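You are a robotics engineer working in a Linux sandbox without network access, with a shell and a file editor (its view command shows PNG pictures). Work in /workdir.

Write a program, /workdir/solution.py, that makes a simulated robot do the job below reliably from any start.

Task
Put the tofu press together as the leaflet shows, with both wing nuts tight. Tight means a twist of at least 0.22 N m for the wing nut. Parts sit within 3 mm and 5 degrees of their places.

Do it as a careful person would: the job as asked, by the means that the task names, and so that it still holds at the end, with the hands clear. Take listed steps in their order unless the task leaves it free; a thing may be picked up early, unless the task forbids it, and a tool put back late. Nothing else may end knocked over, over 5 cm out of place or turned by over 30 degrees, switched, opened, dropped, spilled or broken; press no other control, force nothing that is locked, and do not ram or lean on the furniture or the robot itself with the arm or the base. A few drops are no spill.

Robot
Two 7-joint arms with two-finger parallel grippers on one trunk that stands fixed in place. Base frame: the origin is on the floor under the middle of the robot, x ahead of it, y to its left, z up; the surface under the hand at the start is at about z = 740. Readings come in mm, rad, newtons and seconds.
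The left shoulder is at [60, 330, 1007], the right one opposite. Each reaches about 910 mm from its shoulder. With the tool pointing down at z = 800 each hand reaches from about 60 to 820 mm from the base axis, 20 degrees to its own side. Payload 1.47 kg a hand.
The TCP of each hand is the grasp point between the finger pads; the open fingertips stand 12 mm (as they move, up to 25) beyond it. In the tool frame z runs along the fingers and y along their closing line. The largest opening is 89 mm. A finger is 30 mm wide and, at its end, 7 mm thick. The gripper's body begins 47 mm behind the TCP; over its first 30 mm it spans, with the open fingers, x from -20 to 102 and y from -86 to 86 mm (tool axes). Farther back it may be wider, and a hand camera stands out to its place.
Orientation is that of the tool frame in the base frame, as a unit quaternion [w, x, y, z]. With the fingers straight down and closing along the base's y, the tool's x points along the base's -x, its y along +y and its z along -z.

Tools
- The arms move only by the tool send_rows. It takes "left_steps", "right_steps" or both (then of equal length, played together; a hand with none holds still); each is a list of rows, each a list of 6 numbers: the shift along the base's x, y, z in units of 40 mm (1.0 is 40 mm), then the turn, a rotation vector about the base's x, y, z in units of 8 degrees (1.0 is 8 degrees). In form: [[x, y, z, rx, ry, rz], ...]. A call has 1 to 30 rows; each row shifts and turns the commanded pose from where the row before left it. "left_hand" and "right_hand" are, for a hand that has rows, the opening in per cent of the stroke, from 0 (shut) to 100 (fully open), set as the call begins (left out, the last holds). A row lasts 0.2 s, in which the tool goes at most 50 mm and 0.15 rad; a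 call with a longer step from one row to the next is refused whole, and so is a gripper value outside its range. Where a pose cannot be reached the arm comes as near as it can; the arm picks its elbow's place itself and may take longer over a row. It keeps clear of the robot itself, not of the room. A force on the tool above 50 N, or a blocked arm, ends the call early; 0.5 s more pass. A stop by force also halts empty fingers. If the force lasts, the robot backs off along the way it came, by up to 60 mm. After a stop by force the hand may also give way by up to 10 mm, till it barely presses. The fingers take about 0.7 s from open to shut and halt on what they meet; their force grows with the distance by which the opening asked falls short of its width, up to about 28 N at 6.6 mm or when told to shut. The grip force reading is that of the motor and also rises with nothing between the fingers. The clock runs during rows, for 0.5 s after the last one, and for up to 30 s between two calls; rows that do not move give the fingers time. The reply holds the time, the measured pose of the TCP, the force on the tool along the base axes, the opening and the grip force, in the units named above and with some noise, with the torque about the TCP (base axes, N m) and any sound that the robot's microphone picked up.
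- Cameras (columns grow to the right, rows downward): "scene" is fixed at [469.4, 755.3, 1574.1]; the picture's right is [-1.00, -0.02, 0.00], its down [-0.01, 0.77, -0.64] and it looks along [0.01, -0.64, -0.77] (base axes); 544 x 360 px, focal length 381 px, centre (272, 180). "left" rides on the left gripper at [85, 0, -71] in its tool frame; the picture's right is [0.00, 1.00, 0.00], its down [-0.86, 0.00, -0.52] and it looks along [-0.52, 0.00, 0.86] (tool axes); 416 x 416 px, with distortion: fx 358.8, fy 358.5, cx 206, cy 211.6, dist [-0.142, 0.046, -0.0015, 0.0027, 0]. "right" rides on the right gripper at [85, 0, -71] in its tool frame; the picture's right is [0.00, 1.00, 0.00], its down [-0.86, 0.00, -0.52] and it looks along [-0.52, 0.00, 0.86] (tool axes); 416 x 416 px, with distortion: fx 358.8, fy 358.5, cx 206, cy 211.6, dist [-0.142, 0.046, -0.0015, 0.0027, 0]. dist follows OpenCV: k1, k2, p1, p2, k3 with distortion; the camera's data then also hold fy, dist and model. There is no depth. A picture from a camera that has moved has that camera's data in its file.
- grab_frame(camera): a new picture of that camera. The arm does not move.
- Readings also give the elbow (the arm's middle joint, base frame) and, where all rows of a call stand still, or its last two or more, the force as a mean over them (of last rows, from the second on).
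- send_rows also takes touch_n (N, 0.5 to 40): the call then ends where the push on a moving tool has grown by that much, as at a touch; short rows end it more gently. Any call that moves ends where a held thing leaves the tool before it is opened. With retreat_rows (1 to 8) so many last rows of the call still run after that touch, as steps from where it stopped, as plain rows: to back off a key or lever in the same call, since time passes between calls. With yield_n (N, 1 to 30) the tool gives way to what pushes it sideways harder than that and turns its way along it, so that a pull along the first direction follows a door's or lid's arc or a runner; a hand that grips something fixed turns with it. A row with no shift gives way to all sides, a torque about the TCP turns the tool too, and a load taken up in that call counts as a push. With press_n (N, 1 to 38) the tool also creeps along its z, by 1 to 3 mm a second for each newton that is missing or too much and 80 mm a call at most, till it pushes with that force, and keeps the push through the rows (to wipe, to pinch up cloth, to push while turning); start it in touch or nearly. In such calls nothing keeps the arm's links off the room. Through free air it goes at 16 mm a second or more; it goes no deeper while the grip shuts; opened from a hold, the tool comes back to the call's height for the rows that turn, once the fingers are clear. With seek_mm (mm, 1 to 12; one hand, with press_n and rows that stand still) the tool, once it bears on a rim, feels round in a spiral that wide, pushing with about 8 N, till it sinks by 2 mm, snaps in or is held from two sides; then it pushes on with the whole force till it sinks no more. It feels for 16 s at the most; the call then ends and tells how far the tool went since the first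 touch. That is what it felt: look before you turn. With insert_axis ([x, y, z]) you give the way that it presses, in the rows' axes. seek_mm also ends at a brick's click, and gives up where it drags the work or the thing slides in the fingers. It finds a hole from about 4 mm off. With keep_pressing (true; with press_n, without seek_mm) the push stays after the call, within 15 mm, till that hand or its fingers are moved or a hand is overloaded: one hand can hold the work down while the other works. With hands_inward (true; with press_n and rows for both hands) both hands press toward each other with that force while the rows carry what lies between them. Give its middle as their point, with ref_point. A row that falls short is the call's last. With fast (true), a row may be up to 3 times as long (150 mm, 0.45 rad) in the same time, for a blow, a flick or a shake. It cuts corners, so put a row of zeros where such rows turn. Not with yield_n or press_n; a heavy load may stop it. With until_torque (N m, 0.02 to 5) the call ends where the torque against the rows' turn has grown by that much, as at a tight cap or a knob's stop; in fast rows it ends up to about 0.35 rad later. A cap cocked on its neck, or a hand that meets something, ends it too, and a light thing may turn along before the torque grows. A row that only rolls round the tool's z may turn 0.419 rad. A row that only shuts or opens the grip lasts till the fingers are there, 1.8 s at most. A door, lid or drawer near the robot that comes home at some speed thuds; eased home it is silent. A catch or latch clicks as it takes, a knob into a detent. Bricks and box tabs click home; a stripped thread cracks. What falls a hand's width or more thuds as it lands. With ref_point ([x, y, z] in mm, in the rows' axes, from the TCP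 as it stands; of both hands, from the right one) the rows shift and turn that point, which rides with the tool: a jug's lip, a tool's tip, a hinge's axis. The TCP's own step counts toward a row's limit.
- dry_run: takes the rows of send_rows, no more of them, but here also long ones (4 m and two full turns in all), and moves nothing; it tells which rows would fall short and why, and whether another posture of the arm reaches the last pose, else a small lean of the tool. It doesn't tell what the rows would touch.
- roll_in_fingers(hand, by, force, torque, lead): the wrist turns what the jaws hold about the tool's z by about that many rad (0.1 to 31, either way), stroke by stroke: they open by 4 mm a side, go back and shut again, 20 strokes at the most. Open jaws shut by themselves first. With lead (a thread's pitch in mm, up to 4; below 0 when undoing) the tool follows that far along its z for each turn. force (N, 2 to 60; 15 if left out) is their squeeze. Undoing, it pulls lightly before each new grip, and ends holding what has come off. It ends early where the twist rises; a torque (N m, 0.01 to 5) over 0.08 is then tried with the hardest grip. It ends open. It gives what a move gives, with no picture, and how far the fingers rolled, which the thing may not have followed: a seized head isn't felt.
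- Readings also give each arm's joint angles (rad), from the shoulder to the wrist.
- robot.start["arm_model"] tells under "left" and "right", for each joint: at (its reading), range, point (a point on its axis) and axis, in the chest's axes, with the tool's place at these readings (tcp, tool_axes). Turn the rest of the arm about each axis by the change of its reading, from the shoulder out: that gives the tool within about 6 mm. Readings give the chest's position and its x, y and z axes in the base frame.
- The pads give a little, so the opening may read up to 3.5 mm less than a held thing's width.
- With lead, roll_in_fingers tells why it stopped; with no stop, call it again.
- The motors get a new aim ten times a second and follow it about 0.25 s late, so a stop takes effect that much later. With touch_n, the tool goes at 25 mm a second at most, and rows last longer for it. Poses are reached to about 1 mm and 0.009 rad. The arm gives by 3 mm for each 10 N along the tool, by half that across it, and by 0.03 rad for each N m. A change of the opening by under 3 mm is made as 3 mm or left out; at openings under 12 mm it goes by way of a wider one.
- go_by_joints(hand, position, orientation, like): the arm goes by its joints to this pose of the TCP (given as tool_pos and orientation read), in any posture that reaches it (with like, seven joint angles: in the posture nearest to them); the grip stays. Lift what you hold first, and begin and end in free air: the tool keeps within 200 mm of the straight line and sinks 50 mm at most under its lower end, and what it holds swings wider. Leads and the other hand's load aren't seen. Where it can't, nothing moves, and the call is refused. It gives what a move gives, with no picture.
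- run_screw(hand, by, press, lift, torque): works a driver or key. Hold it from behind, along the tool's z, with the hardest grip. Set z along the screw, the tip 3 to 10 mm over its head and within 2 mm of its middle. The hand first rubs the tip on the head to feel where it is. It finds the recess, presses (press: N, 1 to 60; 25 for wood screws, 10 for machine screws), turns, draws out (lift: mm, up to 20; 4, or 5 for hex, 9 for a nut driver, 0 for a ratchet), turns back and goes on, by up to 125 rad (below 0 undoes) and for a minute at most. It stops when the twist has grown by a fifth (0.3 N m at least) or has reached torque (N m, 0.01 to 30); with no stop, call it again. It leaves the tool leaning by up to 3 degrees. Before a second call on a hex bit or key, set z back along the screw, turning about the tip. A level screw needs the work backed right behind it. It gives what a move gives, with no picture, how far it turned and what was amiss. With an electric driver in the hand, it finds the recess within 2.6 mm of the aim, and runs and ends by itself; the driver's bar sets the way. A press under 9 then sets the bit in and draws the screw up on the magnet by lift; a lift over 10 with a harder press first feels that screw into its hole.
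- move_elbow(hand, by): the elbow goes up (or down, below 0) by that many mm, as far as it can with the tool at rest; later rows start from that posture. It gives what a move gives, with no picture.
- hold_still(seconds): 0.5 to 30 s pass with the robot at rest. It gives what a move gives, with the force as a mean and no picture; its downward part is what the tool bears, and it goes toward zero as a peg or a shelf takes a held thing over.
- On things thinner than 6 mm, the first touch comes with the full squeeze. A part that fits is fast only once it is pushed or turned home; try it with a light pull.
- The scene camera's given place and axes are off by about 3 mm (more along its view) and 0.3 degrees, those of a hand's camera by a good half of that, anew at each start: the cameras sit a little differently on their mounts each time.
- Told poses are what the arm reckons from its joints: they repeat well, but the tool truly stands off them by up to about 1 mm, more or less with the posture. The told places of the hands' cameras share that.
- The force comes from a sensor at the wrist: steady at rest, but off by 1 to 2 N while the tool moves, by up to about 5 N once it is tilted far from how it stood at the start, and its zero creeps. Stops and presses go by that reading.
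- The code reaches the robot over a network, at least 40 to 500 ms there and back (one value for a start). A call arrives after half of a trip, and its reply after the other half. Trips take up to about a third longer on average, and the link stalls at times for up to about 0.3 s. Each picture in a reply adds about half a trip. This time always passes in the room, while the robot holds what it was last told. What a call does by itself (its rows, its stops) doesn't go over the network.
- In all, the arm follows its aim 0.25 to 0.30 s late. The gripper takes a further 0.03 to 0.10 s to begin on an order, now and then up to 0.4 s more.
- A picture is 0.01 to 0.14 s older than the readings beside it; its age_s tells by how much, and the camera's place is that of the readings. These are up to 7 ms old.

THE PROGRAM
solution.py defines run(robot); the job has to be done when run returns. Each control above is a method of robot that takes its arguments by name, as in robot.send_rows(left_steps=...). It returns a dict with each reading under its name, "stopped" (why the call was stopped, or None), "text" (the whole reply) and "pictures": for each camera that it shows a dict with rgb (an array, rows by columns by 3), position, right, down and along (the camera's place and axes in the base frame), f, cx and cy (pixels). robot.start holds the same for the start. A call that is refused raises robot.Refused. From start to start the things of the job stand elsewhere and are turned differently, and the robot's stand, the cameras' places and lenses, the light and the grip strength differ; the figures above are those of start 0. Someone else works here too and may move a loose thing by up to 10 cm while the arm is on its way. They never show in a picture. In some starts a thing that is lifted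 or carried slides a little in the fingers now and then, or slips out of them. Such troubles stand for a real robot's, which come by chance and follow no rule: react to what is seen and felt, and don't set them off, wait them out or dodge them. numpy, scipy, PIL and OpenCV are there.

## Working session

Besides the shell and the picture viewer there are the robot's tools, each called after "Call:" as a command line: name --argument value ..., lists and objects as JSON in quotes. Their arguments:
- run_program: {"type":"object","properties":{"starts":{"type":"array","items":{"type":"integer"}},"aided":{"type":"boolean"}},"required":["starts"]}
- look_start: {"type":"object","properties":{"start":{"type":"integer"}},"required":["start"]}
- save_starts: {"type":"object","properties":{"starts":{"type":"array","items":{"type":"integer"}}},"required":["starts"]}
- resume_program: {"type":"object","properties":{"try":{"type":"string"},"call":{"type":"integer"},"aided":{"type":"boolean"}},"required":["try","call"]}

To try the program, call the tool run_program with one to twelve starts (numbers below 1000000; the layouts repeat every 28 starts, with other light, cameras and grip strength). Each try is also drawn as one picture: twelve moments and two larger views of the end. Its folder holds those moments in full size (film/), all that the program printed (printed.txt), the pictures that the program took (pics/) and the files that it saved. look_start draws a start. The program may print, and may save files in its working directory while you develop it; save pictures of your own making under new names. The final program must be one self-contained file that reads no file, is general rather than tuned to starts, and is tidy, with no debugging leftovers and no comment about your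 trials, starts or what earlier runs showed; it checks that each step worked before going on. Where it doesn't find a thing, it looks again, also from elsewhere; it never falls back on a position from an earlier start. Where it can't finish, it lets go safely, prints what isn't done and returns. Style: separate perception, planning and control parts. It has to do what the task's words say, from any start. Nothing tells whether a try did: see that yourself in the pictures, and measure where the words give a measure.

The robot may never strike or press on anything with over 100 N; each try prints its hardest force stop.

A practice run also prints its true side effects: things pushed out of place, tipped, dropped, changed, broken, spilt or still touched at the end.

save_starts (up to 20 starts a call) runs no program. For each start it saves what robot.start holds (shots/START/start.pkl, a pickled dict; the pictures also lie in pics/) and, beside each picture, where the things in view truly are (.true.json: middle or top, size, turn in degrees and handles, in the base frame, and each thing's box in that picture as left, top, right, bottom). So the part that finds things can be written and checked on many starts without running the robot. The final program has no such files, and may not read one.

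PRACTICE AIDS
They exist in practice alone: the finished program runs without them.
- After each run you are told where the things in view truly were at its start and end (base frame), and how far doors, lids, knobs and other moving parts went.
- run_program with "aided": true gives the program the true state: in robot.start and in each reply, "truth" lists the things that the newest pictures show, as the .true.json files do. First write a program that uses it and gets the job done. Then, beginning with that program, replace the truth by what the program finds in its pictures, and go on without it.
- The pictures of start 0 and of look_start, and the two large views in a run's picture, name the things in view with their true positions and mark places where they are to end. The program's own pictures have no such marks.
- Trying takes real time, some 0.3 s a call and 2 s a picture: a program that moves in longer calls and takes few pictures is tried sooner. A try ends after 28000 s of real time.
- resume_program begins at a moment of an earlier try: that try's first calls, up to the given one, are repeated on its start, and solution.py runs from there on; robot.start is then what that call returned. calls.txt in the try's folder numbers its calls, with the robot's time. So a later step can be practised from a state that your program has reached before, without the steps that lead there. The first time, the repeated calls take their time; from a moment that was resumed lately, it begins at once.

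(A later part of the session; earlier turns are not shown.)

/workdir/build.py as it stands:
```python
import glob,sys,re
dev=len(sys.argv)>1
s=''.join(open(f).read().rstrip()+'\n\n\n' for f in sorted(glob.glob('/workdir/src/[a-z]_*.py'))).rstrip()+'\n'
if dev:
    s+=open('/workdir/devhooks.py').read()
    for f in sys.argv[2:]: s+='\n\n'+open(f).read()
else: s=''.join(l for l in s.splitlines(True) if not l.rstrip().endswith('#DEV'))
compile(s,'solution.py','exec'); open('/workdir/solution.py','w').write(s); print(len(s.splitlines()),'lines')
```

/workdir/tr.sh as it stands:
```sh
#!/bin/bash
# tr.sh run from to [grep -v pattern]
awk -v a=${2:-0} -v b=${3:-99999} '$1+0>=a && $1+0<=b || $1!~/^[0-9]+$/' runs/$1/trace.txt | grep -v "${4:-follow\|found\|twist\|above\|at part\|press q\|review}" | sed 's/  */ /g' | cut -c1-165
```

```bash
cd /workdir && cat src/p_control.py src/q_observe.py
```

```text
# ======================================================================================
# Control: the two arms.
# ======================================================================================
ROW_UNITS = np.r_[[40.0] * 3, [np.radians(8)] * 3]
STILL = np.zeros(6)


class Link:
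    """The robot and its latest readings."""

    def __init__(self, robot):
        self.robot, self.readings = robot, dict(robot.start)

    def call(self, control, **arguments):
        try:
            reply = getattr(self.robot, control)(**arguments)
        except self.robot.Refused as refusal:
            raise Trouble(f"{control} was refused: {refusal}")
        record(self, control, arguments, reply)  #DEV
        if "left_tool_pos" in reply:
            self.readings = reply
        return reply


class Arm:
    """One arm with its gripper and camera."""

    def __init__(self, link, side):
        self.link, self.side = link, side
        self.kinematics = Kinematics(link.robot.start, side)
        self.lens = Lens(link.robot.start["pictures"][side], self.tool)
        outward = np.sign(self.kinematics.shoulder[1])
        self.home = pose([440, 490 * outward, 1015], yawed(180 + 30 * outward))
        self.other = self.held = self.in_hand = self.held_width = None

    def read(self, name):
        return self.link.readings[f"{self.side}_{name}"]

    @property
    def tool(self):
        w, x, y, z = self.read("orientation")
        return pose(self.read("tool_pos"), Rotation.from_quat([x, y, z, w]).as_matrix())

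    @property
    def joints(self):
        return np.array(self.read("joint angles"), float)

    @property
    def width(self):
        return float(self.read("gripper_width"))

    @property
    def winding(self):
        return np.degrees(self.kinematics.sense * self.joints[6])

    @property
    def parked(self):
        return gap(self.tool, self.home)[0] < 20

    def shape(self):
        """The hand and what it holds, in the tool frame."""
        shape = hand_shape(self.width)
        return shape.add(self.held.kind.shape, self.in_hand) if self.held else shape

    def send(self, steps, width=None, **options):
        """Play steps (mm and rad) as rows; gives the reason why they were stopped, if they were."""
        rows = (np.array(steps) / ROW_UNITS).tolist()
        if width is not None:
            options[f"{self.side}_hand"] = float(np.clip(100 * width / STROKE, 0, 100))
        for first in range(0, len(rows), 30):
            stopped = self.link.call("send_rows", **{f"{self.side}_steps": rows[first:first + 30]}, **options)["stopped"]
            if stopped:
                return stopped
        return None

    def steps_through(self, waypoints, stride):
        steps, at, q = [], self.tool, self.joints
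        for waypoint in waypoints:
            poses = [at] + self.kinematics.path(q, at, waypoint, stride)
            steps += [offset(a, b) for a, b in zip(poses, poses[1:])] + [STILL]
            at, q = waypoint, self.kinematics.solve([waypoint])[0][0] if len(waypoints) > 1 else q
        return steps

    def move(self, *waypoints, width=None):
        """Go through free air along straight lines, coming down the last bit by feel, and check the arrival."""
        *earlier, goal = waypoints
        way = offset(earlier[-1] if earlier else self.tool, goal)
        last_bit = way * min(1, 35 / max(np.linalg.norm(way[:3]), 1)) if way[2] < -5 and goal[2, 3] < 930 else STILL
        stopped = self.send(self.steps_through(earlier + [nudged(goal, -last_bit)], 32), width)
        if not stopped and last_bit.any():
            stopped = self.creep(offset(self.tool, goal), 10)
        distance, spin = gap(self.tool, goal)
        self.check_hold()
        if stopped or distance > 8 or spin > 4:
            raise Trouble(f"the {self.side} hand was stopped {distance:.0f} mm and {spin:.0f} degrees from its aim")

    def creep(self, step, force, stride=5.0):
        """Make a small step slowly, or stop where the push has grown by this force; tells whether it has."""
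        rows = int(max(np.linalg.norm(step[:3]) / stride, np.linalg.norm(step[3:]) / 0.04)) + 1
        return bool(self.send([step / rows] * rows + [STILL], touch_n=force))

    def settle(self, goal, within=0.8, points=np.zeros((1, 3)), tries=4):
        """Creep up on a near pose until these points of the tool frame are in place; tells whether the way was free."""
        for attempt in range(tries):
            miss = (apply(goal, points) - apply(self.tool, points)) * [1, 1, 0.4]
            if np.linalg.norm(miss, axis=1).max() < within and gap(self.tool, goal)[1] < 0.7:
                break
            if self.creep(offset(self.tool, goal) * (0.6 if attempt else 1), 6):
                return False
        return True

    def roll(self, degrees, per_row, **options):
        """Turn about the vertical, clockwise from above; gives how far it went and whether it was stopped."""
        rows, before = int(abs(degrees) / per_row) + 1, self.winding
        stopped = self.send([np.r_[0, 0, 0, -np.radians(degrees / rows) * Z]] * rows + [STILL], **options)
        return (self.winding - before if stopped else degrees), bool(stopped)

    def natural(self):
        """The posture with the elbow up for the tool's pose, and whether the arm has strayed far from it."""
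        q = self.kinematics.solve([self.tool])[0][0]
        elbows = self.kinematics.forward(np.array([q, self.joints]))[1][:, 3]
        return q, abs(self.joints[2]) > 1.4 or np.linalg.norm(elbows[0] - elbows[1]) > 120

    def straighten(self):
        """Bring the arm back to its natural posture if it can, the tool staying where it is."""
        with contextlib.suppress(Trouble):
            self.link.call("move_elbow", hand=self.side, by=200)
        with contextlib.suppress(Trouble):
            self.link.call("go_by_joints", hand=self.side, position=self.read("tool_pos"),
                           orientation=self.read("orientation"), like=self.natural()[0].tolist())

    def twist(self):
        return self.read("ft_torque")[2]

    def feel(self, shift, force, stride=3.0):
        return self.creep(np.r_[shift, 0, 0, 0], force, stride)

    def probe(self, shift, force, step=0.7):
        """Go by tiny steps until the push against them, read at rest, has grown by this force; tells whether it has."""
        way = unit(shift)
        self.send([STILL] * 2)
        zero = way @ self.read("ft_force")
        for _ in range(round(np.linalg.norm(shift) / step)):
            self.send([np.r_[step * way, 0, 0, 0], STILL, STILL])
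            if zero - way @ self.read("ft_force") > force:
                return True
        return False

    def holds(self):
        """Whether the opening still is that of the grip that was taken."""
        return self.held is not None and abs(self.width - self.held_width) < 3.5

    def check_hold(self):
        if self.held and not self.holds():
            raise Trouble(f"the {self.held.kind.name} has slipped out")

    def grip(self, width):
        self.send([STILL] * 3, width)

    def look(self):
        picture = self.link.call("grab_frame", camera=self.side)["pictures"][self.side]
        return View(self.lens, picture, self.tool, self.width, [(hand_shape(self.other.width), self.other.tool)])

    def look_both(self):
        """This arm's view and, if the other one stands by, that one's too."""
        return [self.look()] + ([] if self.other.parked else [self.other.look()])


class Mover:
    """Takes one arm at a time about the scene, the other one keeping out of its way."""

    def __init__(self, robot, scene):
        self.link, self.scene = Link(robot), scene
        self.arms = [Arm(self.link, side) for side in ("left", "right")]
        for arm, other in (self.arms, self.arms[::-1]):
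            arm.other, foot = other, pose(arm.kinematics.shoulder)
            scene.walls.append((Shape().box([-90, -90, -300], [80, 90, 0]), foot))

    def obstacles(self, arm, without=(), beside=False):
        """What the arm must keep clear of, with the other hand parked or, beside it, where it is."""
        other = arm.other
        hand = Shape().add(other.shape(), grow=15), other.tool if beside else other.home
        return self.scene.obstacles(without, [hand] + [other.kinematics.forearm(other.joints)] * beside)

    def obstacles_without(self, part):
        """For each arm, and under None for both, what is in the way of taking a part."""
        return {None: self.scene.obstacles([part]), **{arm: self.obstacles(arm, [part]) for arm in self.arms}}

    def park(self, arm):
        if not arm.parked:
            self.go(arm, arm.home, True)
        if abs(arm.joints[2]) > 0.9 or arm.natural()[1]:
            arm.straighten()

    def travel(self, arm, goal, beside=False, width=None):
        if not beside:
            self.park(arm.other)
        if not arm.held and gap(arm.tool, goal)[0] > 60 and arm.natural()[1]:
            self.park(arm)
        self.go(arm, goal, beside, width)

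    def go(self, arm, goal, beside, width=None):
        shape = arm.shape() if width is None else arm.shape().add(finger_shape(width))
        arm.move(*route(arm, goal, self.obstacles(arm, beside=beside), shape), width=width)

    def reach_any(self, options, beside=False):
        """Take an open hand to the cheapest of some (cost, arm, pose) that it gets to; gives its arm, if any."""
        for _, arm, tool in sorted(options, key=lambda option: option[0]):
            try:
                self.travel(arm, tool, beside, STROKE)
                return arm
            except Trouble as trouble:
                print(f"Trying another viewpoint: {trouble}.")
        return None

    def view(self, target, distance, arms=None, earlier=(), probes=None):
        """Take a picture of the target, from another side than the earlier views."""
        eyes = [view.eye for view in earlier]
        arm = self.reach_any([(cost + 4 * arm.parked, arm, tool) for arm in arms or self.arms
                              for cost, tool in viewpoints(arm, target, distance, self.obstacles(arm), eyes, probes)[:3]])
        if arm:
            return arm.look()
        if distance > 420:
            raise Trouble("no viewpoint can be reached")
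        nearer = target + 25 * unit((np.array([400, 0, 0]) - target) * [1, 1, 0])
        return self.view(nearer, distance + 35, arms, earlier, probes)

    def stand_by(self, arm, way):
        """Post an arm to watch what the other one holds, out of the way of these poses of that one's tool."""
        options = side_viewpoints(arm, arm.other, way, self.scene)[:5]
        if not self.reach_any([(cost, arm, tool) for cost, tool in options], True):
            self.park(arm)


class Observer:
    """Takes the cameras where they are needed to keep the scene up to date."""

    SEARCH_ORDER = [BAR, PLATE, LONG_WALL, LID, SHORT_WALL, WASHER, NUT]

    def __init__(self, mover):
        self.mover, self.scene, self.press_in_doubt = mover, mover.scene, False

    def views_of(self, target, distance, count, arms=None, probes=None):
        views = []
        for _ in range(count):
            views.append(self.mover.view(target, distance, arms, views, probes))
        return views

    def table_frame(self):
        """A frame on the mat under the base: y along the base and to the left, x away from the robot."""
        along = self.scene.base[:3, 0] * np.sign(self.scene.base[1, 0])
        return pose(self.scene.base[:3, 3] - BASE_THICKNESS * Z, np.array([np.cross(along, Z), along, Z]).T)

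    def find_base(self, views):
        """Search for the base, bare or with parts on it, in more and more views."""
        scene, area = self.scene, ((250, -400), (850, 450))
        for spot in ((520, 50), (520, -150), (520, 250), (660, 50), (420, 50)):
            views.append(self.mover.view(np.r_[spot, scene.table_z + 20], 450, earlier=views[2:]))
            search = Search(BASE, views, scene.things([BASE, *scene.seated()]), scene.ground(with_press=False),
                            covered_by={part.kind.shape.colour for part in scene.seated()} - {"dark"})
            if scene.seated():
                guesses = search.guesses(search.spots(*area), 8)
                if read_press(scene, views, starts=[BASE.nearest(search.climb(T), scene.base) for T in guesses]):
                    return
                continue
            fits = search.run(*area)
            trace('base', *[(f.pose[:3, 3], f.quality, f.purity, f.count) for f in fits[:1]])  #DEV
            if fits and fits[0].quality > 0.3:
                found = fits[0].pose if scene.base is None else BASE.nearest(fits[0].pose, scene.base)
                return scene.move_base(level_pose(found, found[2, 3]))
        raise Trouble("the base is nowhere to be seen")

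    def survey(self):
        """Find the base, the mat, the leaflet and the parts, and calibrate both cameras on the way."""
        scene, mover = self.scene, self.mover
        if RESUMED: return True  #DEV
        self.find_base([View(arm.lens, mover.link.robot.start["pictures"][arm.side], arm.tool, arm.width)
                        for arm in mover.arms])
        frame = self.table_frame()
        scene.unexplored = [(Shape().box([-260, -600, 0], [260, 600, 96]).box([220, -600, 0], [600, 600, 256]), frame)]
        zones, middle, own = [], [], []
        for arm in mover.arms[::-1]:
            end = apply(frame, 300 * np.sign(arm.home[1, 3]) * Y)
            middle += self.views_of(frame[:3, 3], 335, 3, [arm])
            scene.base = calibrate(scene, middle[-3:]).pose
            zones.append((self.views_of(end, 400, 3, [arm]), end, 260))
            own.append(middle[-3:] + zones[-1][0])
        scene.table_z, views = scene.base[2, 3] - BASE_TOP, own[0] + own[1]
        read_mat(scene, views)
        read_leaflet(scene, views)
        read_parts(scene, zones + [(middle, frame[:3, 3], 260)], self.SEARCH_ORDER)
        bases = [calibrate(scene, some).pose for some in own]
        trace('bases', bases[0][:3, 3], bases[1][:3, 3], [a.lens.error * RD for a in mover.arms])  #DEV
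        scene.base = nudged(bases[0], offset(*bases) / 2)
        scene.table_z = scene.base[2, 3] - BASE_TOP
        scene.mat[2, 3] = scene.table_z + MAT_THICKNESS
        for part in scene.parts:
            part.pose = refit(scene, part, showing(views, part) or views).pose
        read_racks(scene)
        scene.unexplored = []
        return True

    def review(self, near, distance=330, wanted=None, guess=None):
        """Look round a place: forget the loose parts that are gone, find new ones, and try harder for a wanted kind."""
        scene = self.scene
        near = np.r_[near[:2], scene.table_z + MAT_THICKNESS]
        views = self.views_of(near, distance, 3)
        for part in [p for p in scene.parts if not (p.seat or p.held) and len(showing(views, p)) > 1]:
            fit = refit(scene, part, showing(views, part))
            trace('   review', part.kind.name, part.pose[:3, 3].round(), 'q %.2f p %.2f n %d' % (fit.quality, fit.purity, fit.count))  #DEV
            if believable(part.kind, fit) and fit.count > 120:
                part.pose = fit.pose
            elif fit.count > 80 and fit.quality < 0.4 and not believable(part.kind, fit):
                scene.parts.remove(part)
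        before, zones = scene.missing(wanted), [(views, near, 0.6 * distance)]
        if guess:
            fit = refit(scene, guess, views)
            trace('   guess', guess.kind.name, fit.pose[:3, 3].round(), 'q %.2f p %.2f n %d' % (fit.quality, fit.purity, fit.count))  #DEV
            if believable(wanted, fit) and fit.quality > 0.65 and scene.has_room(wanted, fit.pose):
                scene.parts.append(Part(wanted, fit.pose))
        read_parts(scene, zones, self.SEARCH_ORDER)
        if scene.missing(wanted) == before:
            read_parts(scene, zones, [wanted], askew=True)
        sketch('review', views, [(p.kind.shape, p.pose) for p in scene.parts if not p.held])  #DEV
        return scene.missing(wanted) < before

    def hunt(self, kind):
        """Look all over the table until a loose part of this kind turns up."""
        frame = self.table_frame()
        for distance in (380, 290):
            for spot in itertools.product((-110, 110), (0, -200, 200, -400, 400)):
                if self.review(apply(frame, [*spot, 0]), distance, kind):
                    return
        raise Trouble(f"no {kind.name} is to be seen")

    def relocate(self, part, *spots):
        """Find a part anew that was let go or lost: round where it last was, else round these spots."""
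        known = list(self.scene.parts)
        self.scene.parts.remove(part)
        for spot in (part.pose[:3, 3], *spots):
            if self.review(spot, wanted=part.kind, guess=part):
                break
        for found in set(self.scene.loose(part.kind)) - set(known):
            if gap(found.pose, part.pose)[0] < 10:
                found.failed = part.failed
            for seat in self.scene.free_seats(part.kind):
                if sits_well(self.scene, part.kind, seat, found.pose):
                    self.scene.settle(found, seat, found.pose)

    def inspect(self, part):
        """Make out from close by how a small part lies."""
        scene, kind, at = self.scene, part.kind, part.pose[:3, 3]
        views = self.views_of(at, 190, 3, probes=apply(part.pose, kind.corners[::5]))
        search = Search(kind, views, scene.things([part]), scene.ground())
        fits = [refit(scene, part, views)]
        fits += [refit(scene, part, views, fit.pose) for fit in search.run(at[:2] - 15, at[:2] + 15, 8)[:3]]
        best = max(fits, key=lambda fit: fit.quality)
        trace('   inspect', kind.name, best.pose[:3, 3], [(round(angle(f.pose[:3, 2], Z)), f.quality, f.purity) for f in fits])  #DEV
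        sketch('inspect', views, [(kind.shape, best.pose)])  #DEV
        if not believable(kind, best):
            self.relocate(part)
            raise Trouble(f"the {kind.name} is not where it was")
        part.pose, part.inspected = best.pose, True

    def confirm(self, part, arm):
        """See the part once more from where the hand sets out to take it."""
        view = arm.look()
        fit = refit(self.scene, part, [view], reaches=(10, 6, 4, 2.5, 1.5))
        distance, spin = gap(part.pose, fit.pose)
        trace('   confirm', offset(part.pose, fit.pose) * RD, 'q %.2f p %.2f n %d' % (fit.quality, fit.purity, fit.count))  #DEV
        sketch('confirm', [view], [(part.kind.shape, fit.pose)])  #DEV
        if fit.quality < 0.3 or fit.purity < 0.1:
            self.relocate(part)
            raise Trouble(f"the {part.kind.name} is not where it was")
        part.pose = fit.pose
        if distance > 5 or spin > 8:
            part.inspected = False
            raise Trouble(f"the {part.kind.name} lies otherwise than it did")

    def check_grasp(self, arm, views):
        """Make out how a part sits in the fingers; gives how far it has slid, and where the base shows beside it."""
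        kind, before = arm.held.kind, arm.tool @ arm.in_hand
        held, base = read_grasp(self.scene, views, kind, before)
        sketch('align', views, [(kind.shape, held.pose), (BASE.shape, base.pose)] + [(p.kind.shape, base.pose @ p.on_base) for p in self.scene.seated()])  #DEV
        arm.check_hold()
        if held.quality < 0.22:
            raise Trouble(f"the {kind.name} is not held as it should be")
        arm.in_hand = inv(arm.tool) @ held.pose
        return np.linalg.norm(apply(held.pose - before, kind.corners), axis=1).max(), base.pose

    def confirm_held(self, giver, taker):
        """See a part that one hand holds out from where the other sets out to take it."""
        part, views = giver.held, taker.look_both()
        fit = Fit(part.kind.shape, giver.tool @ giver.in_hand, doubt(2.5, 1.5))
        adjust([fit], views, [], (10, 6, 4, 2.5, 1.5), anchored(views))
        trace('   held out', offset(fit.guess, fit.pose) * RD, 'q %.2f n %d' % (fit.quality, fit.count))  #DEV
        sketch('pass', views, [(part.kind.shape, fit.pose)])  #DEV
        if fit.quality < 0.3:
            raise Trouble(f"the {part.kind.name} is not held as it should be")
        part.pose = fit.pose

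    def align(self, arm):
        """See where the press is and how a part sits in the fingers; gives how far the part has slid."""
        views = arm.look_both()
        self.press_in_doubt = not read_press(self.scene, views, [(arm.held.kind.shape, arm.tool @ arm.in_hand)])
        if self.press_in_doubt:
            raise Trouble("the press is not where it was")
        slid, base = self.check_grasp(arm, views)
        self.scene.move_base(base)
        return slid

    def find_press(self):
        """See the press from two sides, and search for it if it has gone."""
        views = self.views_of(self.scene.base[:3, 3], 330, 2)
        if not read_press(self.scene, views):
            self.find_base(views)
            read_press(self.scene, self.views_of(self.scene.base[:3, 3], 330, 2))
        self.press_in_doubt = False

    def is_seated(self, part, seat, arm):
        """Whether a part shows on its seat, from where the arms are or from other sides; else it is found anew."""
        scene, views = self.scene, arm.look_both()
        for count in range(max(len(views), 2 - part.kind.small), len(views) + 3):
            while len(views) < count:
                views.append(self.mover.view(part.pose[:3, 3], 240, [arm], views))
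            read_press(scene, views, apart=part)
            fit = read_seated(scene, part, views)
            trace('   seated? q', fit.quality, fit.count, offset(seat.pose, inv(scene.base) @ part.kind.nearest(fit.pose, scene.base @ seat.pose)) * RD)  #DEV
            sketch('seated', views, [(part.kind.shape, fit.pose), (BASE.shape, scene.base)] + [(p.kind.shape, p.pose) for p in self.scene.seated() if p is not part])  #DEV
            if fit.quality > 0.3 and sits_well(scene, part.kind, seat, fit.pose):
                scene.settle(part, seat, fit.pose)
                return True
        part.seat, part.pose = None, fit.pose
        self.relocate(part)
        return False

    def misplaced(self):
        """The parts that a last look round the press shows off their seats."""
        scene = self.scene
        views = self.views_of(raised(scene.base, 60)[:3, 3], 300, 4)
        read_press(scene, views)
        fits = {part: read_seated(scene, part, views) for part in scene.seated()}
        for p, f in fits.items(): trace('   end', p.kind.name, f.quality, f.count, offset(p.seat.pose, inv(scene.base) @ p.kind.nearest(f.pose, scene.base @ p.seat.pose)) * RD)  #DEV
        return [part for part, fit in fits.items()
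                if fit.count > 100 and (fit.quality < 0.15 or not sits_well(scene, part.kind, part.seat, fit.pose))]
```

```bash
cd /workdir && python build.py dev && cat devhooks.py resume.py
```

```text
2578 lines


import pickle, time, os
np.set_printoptions(precision=2, suppress=True, linewidth=200)
RD = np.r_[1, 1, 1, [180 / np.pi] * 3]
_S = dict(n=0, t=0.0, k=0, last=None)
RESUMED = None
def _fmt(x):
    if isinstance(x, (float, np.floating)): return ('%.2f' if abs(x) < 1 else '%.1f') % x
    if isinstance(x, np.ndarray): return '[' + ' '.join('%.1f' % v for v in x.ravel()) + ']'
    if isinstance(x, (list, tuple)): return '(' + ' '.join(map(_fmt, x)) + ')'
    return str(x)
def trace(*a):
    with open('trace.txt', 'a') as f:
        print('%d' % _S['n'], *map(_fmt, a), file=f)
_KINDS = {k.name: k for k in (BASE, PLATE, LONG_WALL, SHORT_WALL, LID, BAR, WASHER, NUT)}
def checkpoint(job):
    sc = job.scene
    if sc.mat is None: return
    box = lambda L: [(s.frames, s.halves, T) for s, T in L]
    st = dict(n=_S['n'], start=_S['start'], table_z=sc.table_z, base=sc.base, mat=sc.mat, racks=box(sc.racks), walls=box(sc.walls),
              parts=[(p.kind.name, p.pose, SEATS.index(p.seat) if p.seat else None, p.on_base, p.inspected) for p in sc.parts],
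              lens=[(a.lens.error, a.lens.mat_colour) for a in job.mover.arms])
    with open('states.pkl', 'ab') as f: pickle.dump(st, f)
def load_state(job, st):
    def shapes(L):
        out = []
        for fr, h, T in L:
            s = Shape(); s.frames, s.halves = fr, h; out.append((s, T))
        return out
    sc = job.scene; sc.table_z, sc.base, sc.mat, sc.racks, sc.walls, sc.unexplored = st['table_z'], st['base'], st['mat'], shapes(st['racks']), shapes(st['walls']), []
    for k, T, i, ob, ins in st['parts']:
        p = Part(_KINDS[k], T); p.seat, p.on_base, p.inspected = None if i is None else SEATS[i], ob, ins; sc.parts.append(p)
    for a, (e, c) in zip(job.mover.arms, st['lens']): a.lens.error, a.lens.mat_colour = e, c
def inject(handler, arm): pass
def restore(job):
    s = dict(job.mover.link.robot.start); s.pop('truth', None)
    s['pictures'] = {k: dict(s['pictures'][k], rgb=np.zeros((416, 416, 0), np.uint8)) for k in ('left', 'right')}
    _S['start'] = s
    if RESUMED:
        load_state(job, RESUMED); job.mover.link.readings = dict(job.mover.link.robot.now); _S['n'] = RESUMED['n']
def record(link, control, arguments, reply):
    _S['n'] += 1; _S['t'] = reply.get('time', _S['t'])
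    if reply.get('stopped') and 'as much as was asked' not in reply['stopped']:
        trace('   STOP', reply['stopped'][:200])
    for line in reply.get('text', '').split('\n'):
        if 'sound' in line or 'heard' in line or 'microphone' in line:
            trace('   SOUND', line[:200])
    if control != 'grab_frame':
        with open('log.pkl', 'ab') as f:
            pickle.dump((_S['n'], control, arguments, {k: v for k, v in reply.items() if k not in ('pictures',)}), f)
    else:
        side = arguments['camera']; p = dict(reply['pictures'][side]); p['rgb'] = cv2.imencode('.png', p['rgb'])[1]
        with open('pictures.pkl', 'ab') as f:
            pickle.dump((_S['n'], side, p, {k: v for k, v in link.readings.items() if k not in ('pictures', 'text', 'arm_model', 'truth')}, reply.get('truth')), f)
def sketch(tag, views, placed):
    ims = []
    for v in views:
        im = cv2.resize(v.image[..., ::-1].astype(np.uint8), None, fx=2, fy=2, interpolation=cv2.INTER_CUBIC)
        for i, (sh, T) in enumerate(placed):
            m = EdgeMatch(sh, T, v, Solids(placed[:i] + placed[i + 1:]), 1.5)
            for u, s in zip(v.project(apply(T, m.local)), m.support):
                cv2.circle(im, tuple(((u + .5) * 2 - .5).round().astype(int)), 1, ((0, 255, 0) if i else (255, 255, 0)) if s > .5 else (0, 0, 255), -1)
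        ims.append(im)
    cv2.imwrite('k%04d_%s.jpg' % (_S['n'], tag), np.hstack(ims), [1, 80])
    with open('fits.pkl', 'ab') as f:
        names = {id(k.shape): k.name for k in (BASE, PLATE, LONG_WALL, SHORT_WALL, LID, BAR, WASHER, NUT)}
        pickle.dump((_S['n'], tag, [v.lens.error for v in views], [(names[id(s)], T) for s, T in placed]), f)
# usage: resume.py run call  -> builds solution.py to go on from the last checkpoint at or before that call
import sys,pickle,base64,zlib,glob,os
d=glob.glob('runs/'+sys.argv[1])[0]; S=[]
with open(d+'/states.pkl','rb') as h:
    while True:
        try: S.append(pickle.load(h))
        except EOFError: break
st=[s for s in S if s['n']<=int(sys.argv[2])][-1]
open('tmp/res.py','w').write('''import base64,zlib
RESUMED=pickle.loads(zlib.decompress(base64.b64decode(%r)))
_run=run
class _Proxy:
    def __init__(s,r): s._r=r; s.start=RESUMED['start']; s.now=r.start if 'left_tool_pos' in r.start else r.send_rows(left_steps=[[0]*6])
    def __getattr__(s,k): return getattr(s._r,k)
def run(robot): _run(_Proxy(robot))
'''%base64.b64encode(zlib.compress(pickle.dumps(st))).decode())
os.system('python build.py dev tmp/res.py '+' '.join(sys.argv[3:])); print('resume',d.split('/')[1],'call',st['n'])
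```

Call:
run_program --starts '[18,22]'

```text
start 18: the program ran to its end; ended at 539 s after 270 calls; force stops 0; side effects: none; picture: runs/017_start18/film.png
truly, at the start (base frame, mm): drain plate middle [505.0, 245.0, 765.0], turned -90.0 degrees; long wall middle [595.0, 245.0, 788.0], turned -90.0 degrees; long wall middle [675.0, 245.0, 788.0], turned -90.0 degrees; short wall middle [525.0, -295.0, 780.0], turned -90.0 degrees; short wall middle [600.0, -295.0, 780.0], turned -90.0 degrees; short wall middle [675.0, -295.0, 780.0], turned -90.0 degrees; pressing lid middle [506.0, -413.0, 791.0], turned 93.0 degrees; pressing lid middle [692.0, -459.0, 791.0], turned -107.0 degrees; press bar middle [675.0, -50.0, 763.0], turned -90.0 degrees; nylon washer middle [428.0, -209.0, 758.0], turned -52.0 degrees; nylon washer middle [435.0, -65.0, 758.0], turned 19.0 degrees; wing nut middle [400.0, -299.0, 762.0], turned 64.0 degrees; wing nut middle [455.0, -350.0, 765.0], turned -90.0 degrees; press base middle [550.0, -50.0, 823.0], turned -90.0 degrees; tofu press board middle [550.0, -50.0, 753.0], turned -90.0 degrees
truly, at the end (base frame, mm): drain plate middle [550.0, -51.0, 780.0], turned -90.0 degrees; long wall middle [417.0, 128.0, 788.0], turned -90.0 degrees; long wall middle [675.0, 245.0, 788.0], turned -90.0 degrees; short wall middle [525.0, -295.0, 780.0], turned -90.0 degrees; short wall middle [600.0, -295.0, 780.0], turned -90.0 degrees; short wall middle [675.0, -295.0, 780.0], turned -90.0 degrees; pressing lid middle [506.0, -413.0, 791.0], turned 93.0 degrees; pressing lid middle [692.0, -459.0, 791.0], turned -107.0 degrees; press bar middle [675.0, -50.0, 763.0], turned -90.0 degrees; nylon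 washer middle [428.0, -209.0, 758.0], turned -52.0 degrees; nylon washer middle [435.0, -65.0, 758.0], turned 19.0 degrees; wing nut middle [401.0, -297.0, 762.0], turned 64.0 degrees; wing nut middle [455.0, -350.0, 765.0], turned -90.0 degrees
Trying another viewpoint: no free way for the hand.
Trying again: no free way for the hand.
Trying again: no free way for the hand.
Trying again: no free way for the hand.
Trying again: no free way for the hand.
Trying again: no free way for the hand.
Trying again: no free way for the hand.
Trying again: no free way for the hand.
Trying again: no free way for the hand.
Trying again: no free way for the hand.
Trying again: the long wall does not go in.
Giving up: a step failed again and again.
Not done: a long wall is not in place; a long wall is not in place; a short wall is not in place; a short wall is not in place; a short wall is not in place; a pressing lid is not in place; a pressing lid is not in place; a press bar is not in place; a nylon washer is not in place; a nylon washer is not in place; a wing nut is not in place; a wing nut is not in place; the wing nuts are not tight.

start 22: the program ran to its end; ended at 2312 s after 1028 calls; force stops 1, the hardest at 50 N; side effects: none; picture: runs/017_start22/film.png
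truly, at the start (base frame, mm): drain plate middle [505.0, 295.0, 765.0], turned -90.0 degrees; long wall middle [595.0, 295.0, 788.0], turned -90.0 degrees; long wall middle [675.0, 295.0, 788.0], turned -90.0 degrees; short wall middle [525.0, -245.0, 780.0], turned -90.0 degrees; short wall middle [600.0, -245.0, 780.0], turned -90.0 degrees; short wall middle [675.0, -245.0, 780.0], turned -90.0 degrees; pressing lid middle [502.0, -386.0, 791.0], turned -174.0 degrees; pressing lid middle [666.0, -404.0, 791.0], turned -32.0 degrees; press bar middle [675.0, 0.0, 763.0], turned -90.0 degrees; nylon washer middle [428.0, -245.0, 758.0], turned -90.0 degrees; nylon washer middle [413.0, -147.0, 758.0], turned 118.0 degrees; wing nut middle [399.0, -89.0, 762.0], turned -40.0 degrees; wing nut middle [455.0, -300.0, 765.0], turned -90.0 degrees; press base middle [550.0, 0.0, 823.0], turned -90.0 degrees; tofu press board middle [550.0, 0.0, 753.0], turned -90.0 degrees
truly, at the end (base frame, mm): drain plate middle [551.0, 0.0, 780.0], turned 89.0 degrees; long wall middle [587.0, 0.0, 802.0], turned -91.0 degrees; long wall middle [517.0, 1.0, 802.0], turned 89.0 degrees; short wall middle [552.0, 1.0, 810.0], turned -1.0 degrees; short wall middle [551.0, -77.0, 810.0], turned 179.0 degrees; short wall middle [553.0, 79.0, 810.0], turned 0.0 degrees; pressing lid middle [551.0, -38.0, 821.0], turned -91.0 degrees; pressing lid middle [552.0, 40.0, 821.0], turned 89.0 degrees; press bar middle [552.0, 1.0, 867.0], turned 89.0 degrees; nylon washer middle [549.0, -124.0, 880.0], turned 150.0 degrees; nylon washer middle [554.0, 125.0, 880.0], turned -76.0 degrees; wing nut middle [554.0, 125.0, 895.0], turned 35.0 degrees; wing nut middle [550.0, -125.0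, 895.0], turned 46.0 degrees
Trying another viewpoint: no free way for the hand.
Trying another viewpoint: no free way for the hand.
Trying another viewpoint: no free way for the hand.
Trying another viewpoint: no free way for the hand.
Trying another viewpoint: no free way for the hand.
Trying another viewpoint: no free way for the hand.
Trying again: the long wall is not held as it should be.
Trying another viewpoint: no free way for the hand.
Trying again: the pressing lid is not where it was.
Trying again: the fingers closed to 14 mm on the wing nut.
Trying again: the right hand was stopped 4 mm and 13 degrees from its aim.
Trying again: the right hand was stopped 109 mm and 36 degrees from its aim.
Trying again: the fingers missed the wings.
Trying again: the fingers missed the wings.
Trying again: the fingers missed the wings.
Trying again: the fingers missed the wings.
Trying again: the fingers missed the wings.
Trying again: the fingers missed the wings.
Trying again: the fingers missed the wings.
Trying again: the fingers missed the wings.
Trying again: the fingers missed the wings.
Trying again: the fingers missed the wings.
Giving up: a step failed again and again.
Not done: the wing nuts are not tight.
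```

```bash
cd /workdir && ./tr.sh 017_start18 0 400 "found\|above\|at part\|press q\|review"
```

```text
3 base ([553.8 -52.3 774.0] 0.94 0.78 775)
31 bases [550.2 -49.1 775.6] [551.0 -50.9 775.9] ([1.1 -0.6 -4.5 -0.0 0.0 0.1] [-0.8 -0.2 -0.0 0.3 0.0 -0.0])
31 drain plate SEAT left cost 9.3 [506.4 244.2 765.0] tilt 0.14 lean 0.14 0.06 w 58 skew 0 firm True to [550.6 -50.0 779.7] 0.06
34 confirm [-0.3 0.7 -0.0 -0.1 -0.1 0.0] q 0.90 p 0.95 n 140
37 gripped 58.1 58 (0.10 -0.20 -0.20)
44 held q 0.77 250 [-0.5 -0.9 0.3 0.2 -0.2 -0.1] 2
47 held q 0.88 259 [0.1 -0.1 -0.1 -0.0 0.0 0.0] 2
53 left 0.20 [-0.6 0.6 -0.2 -0.0 0.1 0.2]
57 seated? q 0.89 322 [-0.3 -0.6 -0.0 -0.1 -0.0 -0.2]
57 long wall SEAT left cost 2.2 [596.3 243.9 787.9] tilt 0.30 lean 0.30 0.18 w 10 skew 0 firm True to [515.3 -50.3 801.8] 0.18
57 TROUBLE no free way for the hand
59 long wall SEAT left cost 3.0 [676.5 243.8 788.0] tilt 0.26 lean 0.26 0.18 w 10 skew 0 firm True to [515.3 -50.3 801.8] 0.18
59 TROUBLE no free way for the hand
61 long wall SEAT left cost 4.2 [596.3 243.9 787.9] tilt 0.30 lean 0.30 0.18 w 10 skew 0 firm True to [515.3 -50.3 801.8] 0.18
61 TROUBLE no free way for the hand
63 long wall SEAT left cost 5.0 [676.5 243.8 788.0] tilt 0.26 lean 0.26 0.18 w 10 skew 0 firm True to [515.3 -50.3 801.8] 0.18
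63 TROUBLE no free way for the hand
65 long wall SEAT left cost 10.0 [596.3 243.9 787.9] tilt 0.30 lean 0.30 0.18 w 10 skew 0 firm True to [515.3 -50.3 801.8] 0.18
65 TROUBLE no free way for the hand
67 long wall SEAT left cost 10.7 [676.5 243.8 788.0] tilt 0.26 lean 0.26 0.18 w 10 skew 0 firm True to [515.3 -50.3 801.8] 0.18
67 TROUBLE no free way for the hand
69 long wall SEAT left cost 12.1 [596.3 243.9 787.9] tilt 0.30 lean 0.30 0.18 w 10 skew 0 firm True to [515.3 -50.3 801.8] 0.18
69 TROUBLE no free way for the hand
71 long wall SEAT left cost 12.8 [676.5 243.8 788.0] tilt 0.26 lean 0.26 0.18 w 10 skew 0 firm True to [515.3 -50.3 801.8] 0.18
71 TROUBLE no free way for the hand
73 long wall SEAT left cost 14.4 [596.3 243.9 787.9] tilt 0.30 lean 0.30 0.18 w 10 skew 0 firm True to [515.3 -50.3 801.8] 0.18
73 TROUBLE no free way for the hand
75 long wall SEAT right cost 15.0 [596.3 243.9 787.9] tilt 0.30 lean 29.9 29.9 w 10 skew 0 firm True to [515.3 -50.3 801.8] 0.18
81 confirm [-1.5 2.2 -0.1 0.1 0.3 0.2] q 0.90 p 0.90 n 182
84 gripped 10.0 10 (-0.10 0.10 0.30)
91 held q 0.78 308 [0.0 -0.2 -0.3 -0.1 0.4 -0.1] 2
94 held q 0.83 335 [-0.4 0.2 -0.2 -0.2 -0.2 -0.0] 2
96 follow [-3.8 -2.5 9.0] [8.1 4.1 0.4] [0.0 0.1 -0.5] [-0.2 -0.4 0.0]
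101 touch [-3.9 -2.5 6.7] [8.1 3.7 0.3] [-0.9 -0.1 1.9] [-1.7 -0.6 -0.2]
108 side [-4.4 0.7 6.1] [8.2 3.9 0.2] [0.4 -1.4 0.1] [-0.4 0.4 -1.5]
109 follow [-3.6 0.6 3.9] [8.1 3.9 0.2] [0.1 -1.2 0.1] [-0.6 0.1 -1.2]
110 follow [-3.8 0.2 2.1] [0.0 4.1 -0.3] [0.0 -0.1 -0.3] [-0.3 -0.3 -0.2]
123 end [4.9 0.1 2.1] [0.0 4.1 -0.3] [0.4 -0.2 -0.5] [0.3 -0.6 -0.3]
124 follow [5.4 1.6 2.4] [-0.2 2.8 -0.1] [0.1 0.2 -0.2] [-0.1 -0.2 0.0]
125 follow [6.0 1.6 3.5] [-0.3 2.2 -0.1] [0.2 0.2 0.0] [0.7 -0.5 -0.4]
125 left 7.3 [-1.6 7.3 -7.3 -2.2 0.3 0.1]
133 held q 0.80 334 [-0.2 0.1 -0.6 0.1 -2.2 -0.0] 2
136 held q 0.84 329 [0.2 0.0 -0.2 -0.1 -0.0 -0.1] 2
138 follow [-4.1 -2.5 8.8] [8.4 4.2 0.2] [0.0 -0.2 -0.4] [-0.3 -0.9 -0.3]
144 touch [-3.8 -2.5 6.8] [8.4 3.8 0.1] [-0.7 0.2 2.1] [-1.7 -0.3 0.0]
151 side [-3.8 0.7 5.2] [8.4 4.2 0.1] [0.3 -1.7 -0.8] [0.0 0.3 -1.7]
152 follow [-3.8 0.9 4.1] [8.2 4.1 0.2] [0.2 -1.3 0.2] [-0.7 0.1 -1.3]
153 follow [-3.6 3.0 5.3] [6.4 4.0 0.3] [0.2 -0.1 3.1] [0.7 -0.3 0.0]
166 end [4.4 3.4 4.7] [5.8 4.4 0.4] [-0.3 0.4 2.9] [0.9 -0.4 -0.8]
167 follow [5.1 3.5 5.1] [6.0 4.2 0.4] [-0.2 0.1 1.3] [-0.8 -0.7 0.0]
168 follow [5.9 4.0 6.5] [6.0 3.5 0.5] [0.3 -0.5 1.5] [2.2 -0.3 0.1]
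168 left 12.9 [-7.1 8.2 -12.9 -3.5 -6.0 -0.5]
176 held q 0.62 330 [0.7 -0.1 -0.9 0.4 -2.4 0.2] 2
179 held q 0.84 326 [1.3 -0.1 -1.7 -0.3 -1.3 -0.0] 2
182 held q 0.85 326 [-0.1 -0.2 0.2 -0.2 -0.0 -0.2] 2
184 follow [-4.5 -3.4 8.8] [8.1 4.1 0.3] [0.2 -0.1 -0.6] [0.0 -0.7 -0.2]
190 touch [-4.5 -3.1 6.6] [8.1 3.7 0.3] [-0.7 -0.1 2.0] [-1.5 -0.9 -0.2]
194 side [-4.9 -1.4 5.5] [8.0 4.3 0.4] [-0.2 -1.6 -0.5] [-0.1 -1.5 -1.9]
195 follow [-5.1 -1.4 3.8] [8.2 4.0 0.4] [-1.2 -1.0 2.9] [-2.9 -0.8 -1.3]
196 follow [-4.4 -2.0 2.3] [0.1 4.1 0.2] [0.3 0.1 -0.1] [0.1 -0.5 0.0]
209 end [3.5 -2.2 2.4] [0.1 4.2 0.2] [0.2 0.2 -0.5] [0.0 -0.1 0.1]
210 follow [4.3 -1.1 2.1] [-0.0 3.0 0.5] [0.2 -0.5 1.0] [1.9 -0.4 0.0]
211 follow [5.1 -1.3 3.2] [-0.1 2.3 0.2] [0.5 0.0 1.1] [0.9 -0.3 0.4]
211 left 7.2 [1.8 6.6 -7.2 -2.3 0.1 -0.3]
219 held q 0.82 332 [-0.2 0.4 -0.5 0.3 -2.4 0.2] 2
222 held q 0.82 328 [-1.8 0.1 2.7 -0.1 0.5 -0.0] 2
225 held q 0.84 326 [-0.4 -0.0 0.2 -0.1 0.2 -0.2] 2
228 follow [-3.8 -2.7 9.8] [8.2 4.0 0.2] [0.3 -0.0 -0.3] [0.0 -0.7 -0.1]
235 touch [-3.7 -2.5 6.5] [8.2 3.6 0.2] [-0.8 0.1 2.4] [-1.9 -0.5 -0.1]
239 side [-3.6 -1.6 6.0] [8.0 3.8 -0.1] [0.5 -1.1 0.6] [-0.8 -1.3 -1.6]
240 follow [-3.9 -1.7 4.5] [8.0 3.6 0.1] [-0.9 0.1 2.5] [-1.9 -0.7 -0.1]
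241 follow [-4.0 -1.0 2.2] [0.1 3.9 0.2] [-0.6 -0.3 2.2] [-1.8 -0.3 -0.4]
246 end [-2.0 -1.2 2.0] [0.2 4.2 0.3] [-1.3 -0.2 1.1] [-0.4 -0.3 -0.2]
247 follow [-0.9 -1.0 2.2] [0.0 3.1 0.2] [0.6 -0.2 0.9] [0.4 -0.3 0.1]
248 follow [0.0 0.1 3.4] [0.1 2.3 0.3] [0.6 0.0 0.4] [0.7 -0.1 0.4]
248 left 7.4 [0.4 1.5 -7.4 -2.3 -0.1 -0.3]
250 TROUBLE the long wall does not go in
269 guess long wall [417.0 129.0 788.0] q 0.87 p 0.89 n 924
```

```bash
cd /workdir && cat src/m_plan.py src/k_kin.py
```

```text
class Trouble(Exception):
    """A step did not work out."""


def yawed(yaw, pitch=0.0):
    """The hand pointing down; at yaw 0 its camera is on the robot's side."""
    return turn(Z, yaw) @ turn(Y, pitch) @ DOWN


def backed(T, by):
    """A tool pose (or several) drawn back along its fingers."""
    return T @ pose(-by * Z)


def strain(kinematics, tools, obstacles):
    """How awkward each tool pose is for an arm; infinite where it cannot be taken."""
    q, spare = kinematics.solve(tools)
    joints = kinematics.forward(q)[1]
    links = np.stack([joints[:, 3], (joints[:, 3] + joints[:, 4]) / 2, joints[:, 4]], 1)
    room = obstacles.distance(links, 100).min(1)
    roll = np.abs(q[:, 6])
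    cost = 25 * np.maximum(roll - 1.9, 0) + 0.15 * np.maximum(50 - spare, 0) + 0.01 * np.maximum(250 - spare, 0)
    cost += 20 * np.clip(0.35 - q[:, 5], 0, 0.7) + 10 * np.maximum(np.abs(q[:, 4]) - 1.3, 0)
    elbow_behind = kinematics.shoulder[0] - joints[:, 3, 0]
    cost += 0.3 * np.maximum(elbow_behind - 20, 0)
    fine = (spare > 4) & (roll < 2.75) & (room > 75) & (elbow_behind < 115) & (np.abs(q[:, 2]) < 1.1)
    return np.where(fine, cost, np.inf)


def viewpoints(arm, target, distance, obstacles, eyes=(), probes=None, screens=None, pitches=(-12, 3, 18), apart=45):
    """Tool poses from which the arm's camera sees the target past the screens, and apart from these eyes; best first."""
    camera = arm.lens.mount
    tools = np.array([pose(target, yawed(yaw, pitch)) @ pose(-camera[:3, 3] - distance * camera[:3, 2])
                      for yaw in range(0, 360, 20) for pitch in pitches])
    places = (tools @ camera)[:, :3, 3]
    cost = strain(arm.kinematics, tools, obstacles)
    cost[obstacles.clearance(hand_shape(STROKE), tools) < 20] = np.inf
    probes = np.array([target + 10 * Z]) if probes is None else probes
    for i in np.flatnonzero(np.isfinite(cost)):
        shift, spin = gap(arm.tool, tools[i])
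        cost[i] += 0.01 * shift + 0.03 * spin + 40 * (screens or obstacles).hides(probes, places[i], 0, 3).mean()
        cost[i] += sum(0.6 * max(0, apart - angle(places[i] - target, eye - target)) for eye in eyes)
    return [(cost[i], tools[i]) for i in np.argsort(cost) if np.isfinite(cost[i])]


def side_viewpoints(arm, holder, way, scene):
    """Poses from which an arm sees what the other holds across that one's line of sight, and out of its way."""
    kind, at = holder.held.kind, holder.tool @ holder.in_hand
    swept = [(Shape().add(holder.shape(), grow=10), tool) for tool in [holder.tool, *way]]
    obstacles = scene.obstacles(more=swept + [holder.kinematics.forearm(holder.joints)])
    screens = scene.obstacles(more=[(hand_shape(holder.width), holder.tool)])
    probes, eye = apply(at, kind.shape.edge[::5]), (holder.tool @ holder.lens.mount)[:3, 3]

    def square_on(tool):
        return 0 if kind.small else 14 * np.cos(2 * np.radians(heading(tool) - heading(at))) ** 2

    options = [(cost + 0.08 * further + square_on(tool), tool) for further in (0, 35, 70, 115) for cost, tool in
               viewpoints(arm, at[:3, 3] - 25 * Z, 235 + 0.35 * kind.radius + further, obstacles, [eye], probes, screens,
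                          (-44, -33, -22), 60)]
    return sorted(options, key=lambda option: option[0])


def route(arm, goal, obstacles, shape, margin=14.0):
    """Waypoints that take a shape in the arm's tool frame to the goal, clear of the obstacles."""
    start, kinematics = arm.tool, arm.kinematics
    ends = obstacles.clearance(shape, [start, goal])

    def within_reach(T):
        for _ in range(12):
            if kinematics.solve([T])[1][0] > 5:
                break
            T = shifted(T, 12 * unit((kinematics.shoulder - T[:3, 3] + 247 * T[:3, 2]) * [1, 1, 0]))
        return T

    def room(a, b, q):
        return obstacles.clearance(shape, kinematics.path(q, a, b, 12, 0.06, 0.06)).min()

    distance, spin = gap(start, goal)
    if room(start, goal, arm.joints) >= (min(margin, ends.min() - 1) if distance < 60 and spin < 20 else margin):
        return [goal]
    lowest = max(start[2, 3], goal[2, 3])
    for height in lowest + np.array([0, 25, 50, 80, 115, 150, 200]):
        up, over = (within_reach(raised(T, height - T[2, 3])) for T in (start, goal))
        if (room(up, over, arm.joints) >= margin and room(start, up, arm.joints) >= min(2, ends[0] - 0.7)
                and room(over, goal, kinematics.solve([over])[0][0]) >= min(2, ends[1] - 0.7)):
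            return [up, over, goal]
    raise Trouble("no free way for the hand")


# ======================================================================================
# Planning: postures, viewpoints, routes and grasps.
# ======================================================================================
class Kinematics:
    """Forward and inverse kinematics of one arm, for many postures at once."""

    def __init__(self, start, side):
        model = start["arm_model"][side]
        chest = pose(start["chest position"], orthonormal(np.array(start["chest axes"]).T))
        self.zero = np.array(model["at"], float)
        self.limits = np.array(model["range"], float)
        self.points = apply(chest, model["point"])
        self.axes = unit(np.array(model["axis"]) @ chest[:3, :3].T)
        self.tool = chest @ pose(model["tcp"], orthonormal(np.array(model["tool_axes"]).T))
        self.skews = np.array([np.cross(np.eye(3), a) for a in self.axes])
        self.shoulder = self.points[0]
        self.sense = np.sign(self.axes[6] @ self.tool[:3, 2])

    def forward(self, q):
        """Tool poses, and a point on and the direction of every joint axis."""
        R, t = np.tile(np.eye(3), (len(q), 1, 1)), np.zeros((len(q), 3))
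        points, axes = np.empty((2, len(q), 7, 3))
        for i, K in enumerate(self.skews):
            points[:, i], axes[:, i] = R @ self.points[i] + t, R @ self.axes[i]
            a = (q[:, i] - self.zero[i])[:, None, None]
            R = R @ (np.eye(3) + np.sin(a) * K + (1 - np.cos(a)) * (K @ K))
            t = points[:, i] - R @ self.points[i]
        T = np.tile(np.eye(4), (len(q), 1, 1))
        T[:, :3, :3], T[:, :3, 3] = R, t
        return T @ self.tool, points, axes

    def track(self, q, goals, rounds):
        """Joint angles near q that reach the goals with the elbow up, and what is missing (mm)."""
        q = np.array(q, float)
        for _ in range(rounds):
            T, points, axes = self.forward(q)
            spin = logm(goals[:, :3, :3] @ T[:, :3, :3].transpose(0, 2, 1))
            error = np.hstack([goals[:, :3, 3] - T[:, :3, 3], 200 * spin])
            J = np.concatenate([np.cross(axes, T[:, None, :3, 3] - points), 200 * axes], 2)
            ease = np.zeros_like(q)
            ease[:, 2] = -0.1 * np.sin(q[:, 2])
            rest = error - np.einsum("nij,ni->nj", J, ease)
            step = ease + (J @ np.linalg.solve(J.transpose(0, 2, 1) @ J + 100 * np.eye(6), rest[..., None]))[..., 0]
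            q += step / np.maximum(1, np.abs(step).max(1, keepdims=True) / 0.5)
            q[:, :6] = np.clip(q[:, :6], self.limits[:6, 0] + 0.1, self.limits[:6, 1] - 0.1)
        return q, np.linalg.norm(error, axis=1)

    def solve(self, goals):
        """Natural postures for the goals, and how much reach each has to spare (mm; below 0: none)."""
        goals = np.array(goals)
        out = goals[:, :3, 3] - 247 * goals[:, :3, 2] - self.shoulder
        seed = np.tile([0, 0.1, 0, 1.6, 0, 1.4, 0], (len(goals), 1))
        seed[:, 0] = np.arctan2(out[:, 1], out[:, 0]) * np.sign(self.axes[0, 2])
        T = self.forward(seed)[0]
        roll = np.arctan2(np.einsum("ni,ni->n", goals[:, :3, 0], T[:, :3, 1]),
                          np.einsum("ni,ni->n", goals[:, :3, 0], T[:, :3, 0]))
        seed[:, 6] = roll * self.sense
        q, missing = self.track(seed, goals, 22)
        q[:, 6] = (q[:, 6] + np.pi) % (2 * np.pi) - np.pi
        spare = 649 - np.linalg.norm(self.forward(q)[1][:, 4] - self.shoulder, axis=1)
        return q, np.where(missing < 1.5, spare, -missing)

    def winding(self, goals):
        """How far the wrist is wound clockwise from the middle of its range at these goals (degrees)."""
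        return np.degrees(self.sense * self.solve(goals)[0][:, 6])

    def forearm(self, q):
        """A box round the forearm in this posture, and its pose."""
        elbow, wrist = self.forward(np.array([q]))[1][0, 3:5]
        return Shape().box([-50, -50, -50], [50, 50, np.linalg.norm(wrist - elbow)]), pose(elbow, swing(Z, wrist - elbow))

    def may_reach(self, goals):
        return np.linalg.norm(goals[:, :3, 3] - 247 * goals[:, :3, 2] - self.shoulder, axis=1) < 725

    def path(self, q, start, goal, stride=40.0, spin=0.14, roll_rate=0.3):
        """Poses from start to goal along a straight line, rolling the way the last joint allows."""
        tip = logm(swing(start[:3, 2], goal[:3, 2]))
        rest = (expm(tip) @ start[:3, :3]).T @ goal[:3, :3]
        roll = np.arctan2(rest[1, 0], rest[0, 0])
        shift = goal[:3, 3] - start[:3, 3]

        def at(s, r):
            return pose(start[:3, 3] + s * shift, expm(s * tip) @ start[:3, :3] @ expm(s * r * Z))

        if np.linalg.norm(shift) > 30 or abs(roll) + np.linalg.norm(tip) > 0.3:
            rolls = [roll, roll - 2 * np.pi * (np.sign(roll) or 1)]
            qs = np.array([q, q])
            for s in np.linspace(0, 1, 13)[1:]:
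                qs, _ = self.track(qs, np.array([at(s, r) for r in rolls]), 2)
            roll = rolls[int(abs(qs[0, 6]) > abs(qs[1, 6]) + 0.25)]
        only_rolls = np.linalg.norm(tip) < 0.03 and np.linalg.norm(shift) < 2
        turning = np.hypot(np.linalg.norm(tip), roll) / (roll_rate if only_rolls else spin)
        n = int(np.ceil(max(1, np.linalg.norm(shift) / stride, turning)))
        return [at((i + 1) / n, roll) for i in range(n)]
```

```bash
cd /workdir && for r in 017_start18 017_start22; do ls -l --time-style=full-iso runs/$r | awk '{print $7,$9}' | sort | sed -n '2,4p;$p'; ls -l --time-style=full-iso runs/$r/pics | awk '{print $7,$9}' | sort | sed -n '2,3p;$p'; ls runs/$r/pics | wc -l; done; head -5 runs/017_start22/calls.txt; du -sh runs; df -h /workdir | tail -1
```

```text
00:00:00.000000000 calls.txt
00:00:00.000000000 film.png
21:17:07.232942480 solution.py
21:30:01.928774302 film
00:00:00.000000000 000_left.json
00:00:00.000000000 000_left.png
00:00:00.000000000 307_right.png
94
00:00:00.000000000 calls.txt
00:00:00.000000000 film.png
21:17:07.235615302 solution.py
22:08:16.972871103 film
00:00:00.000000000 000_left.json
00:00:00.000000000 000_left.png
00:00:00.000000000 990_left.png
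352
1 4.8 s send_rows
2 7.0 s send_rows
3 7.4 s grab_frame
4 14.6 s send_rows
5 18.5 s send_rows
735M	runs
/dev/vda        252G  2.2G   79G   3% /
```

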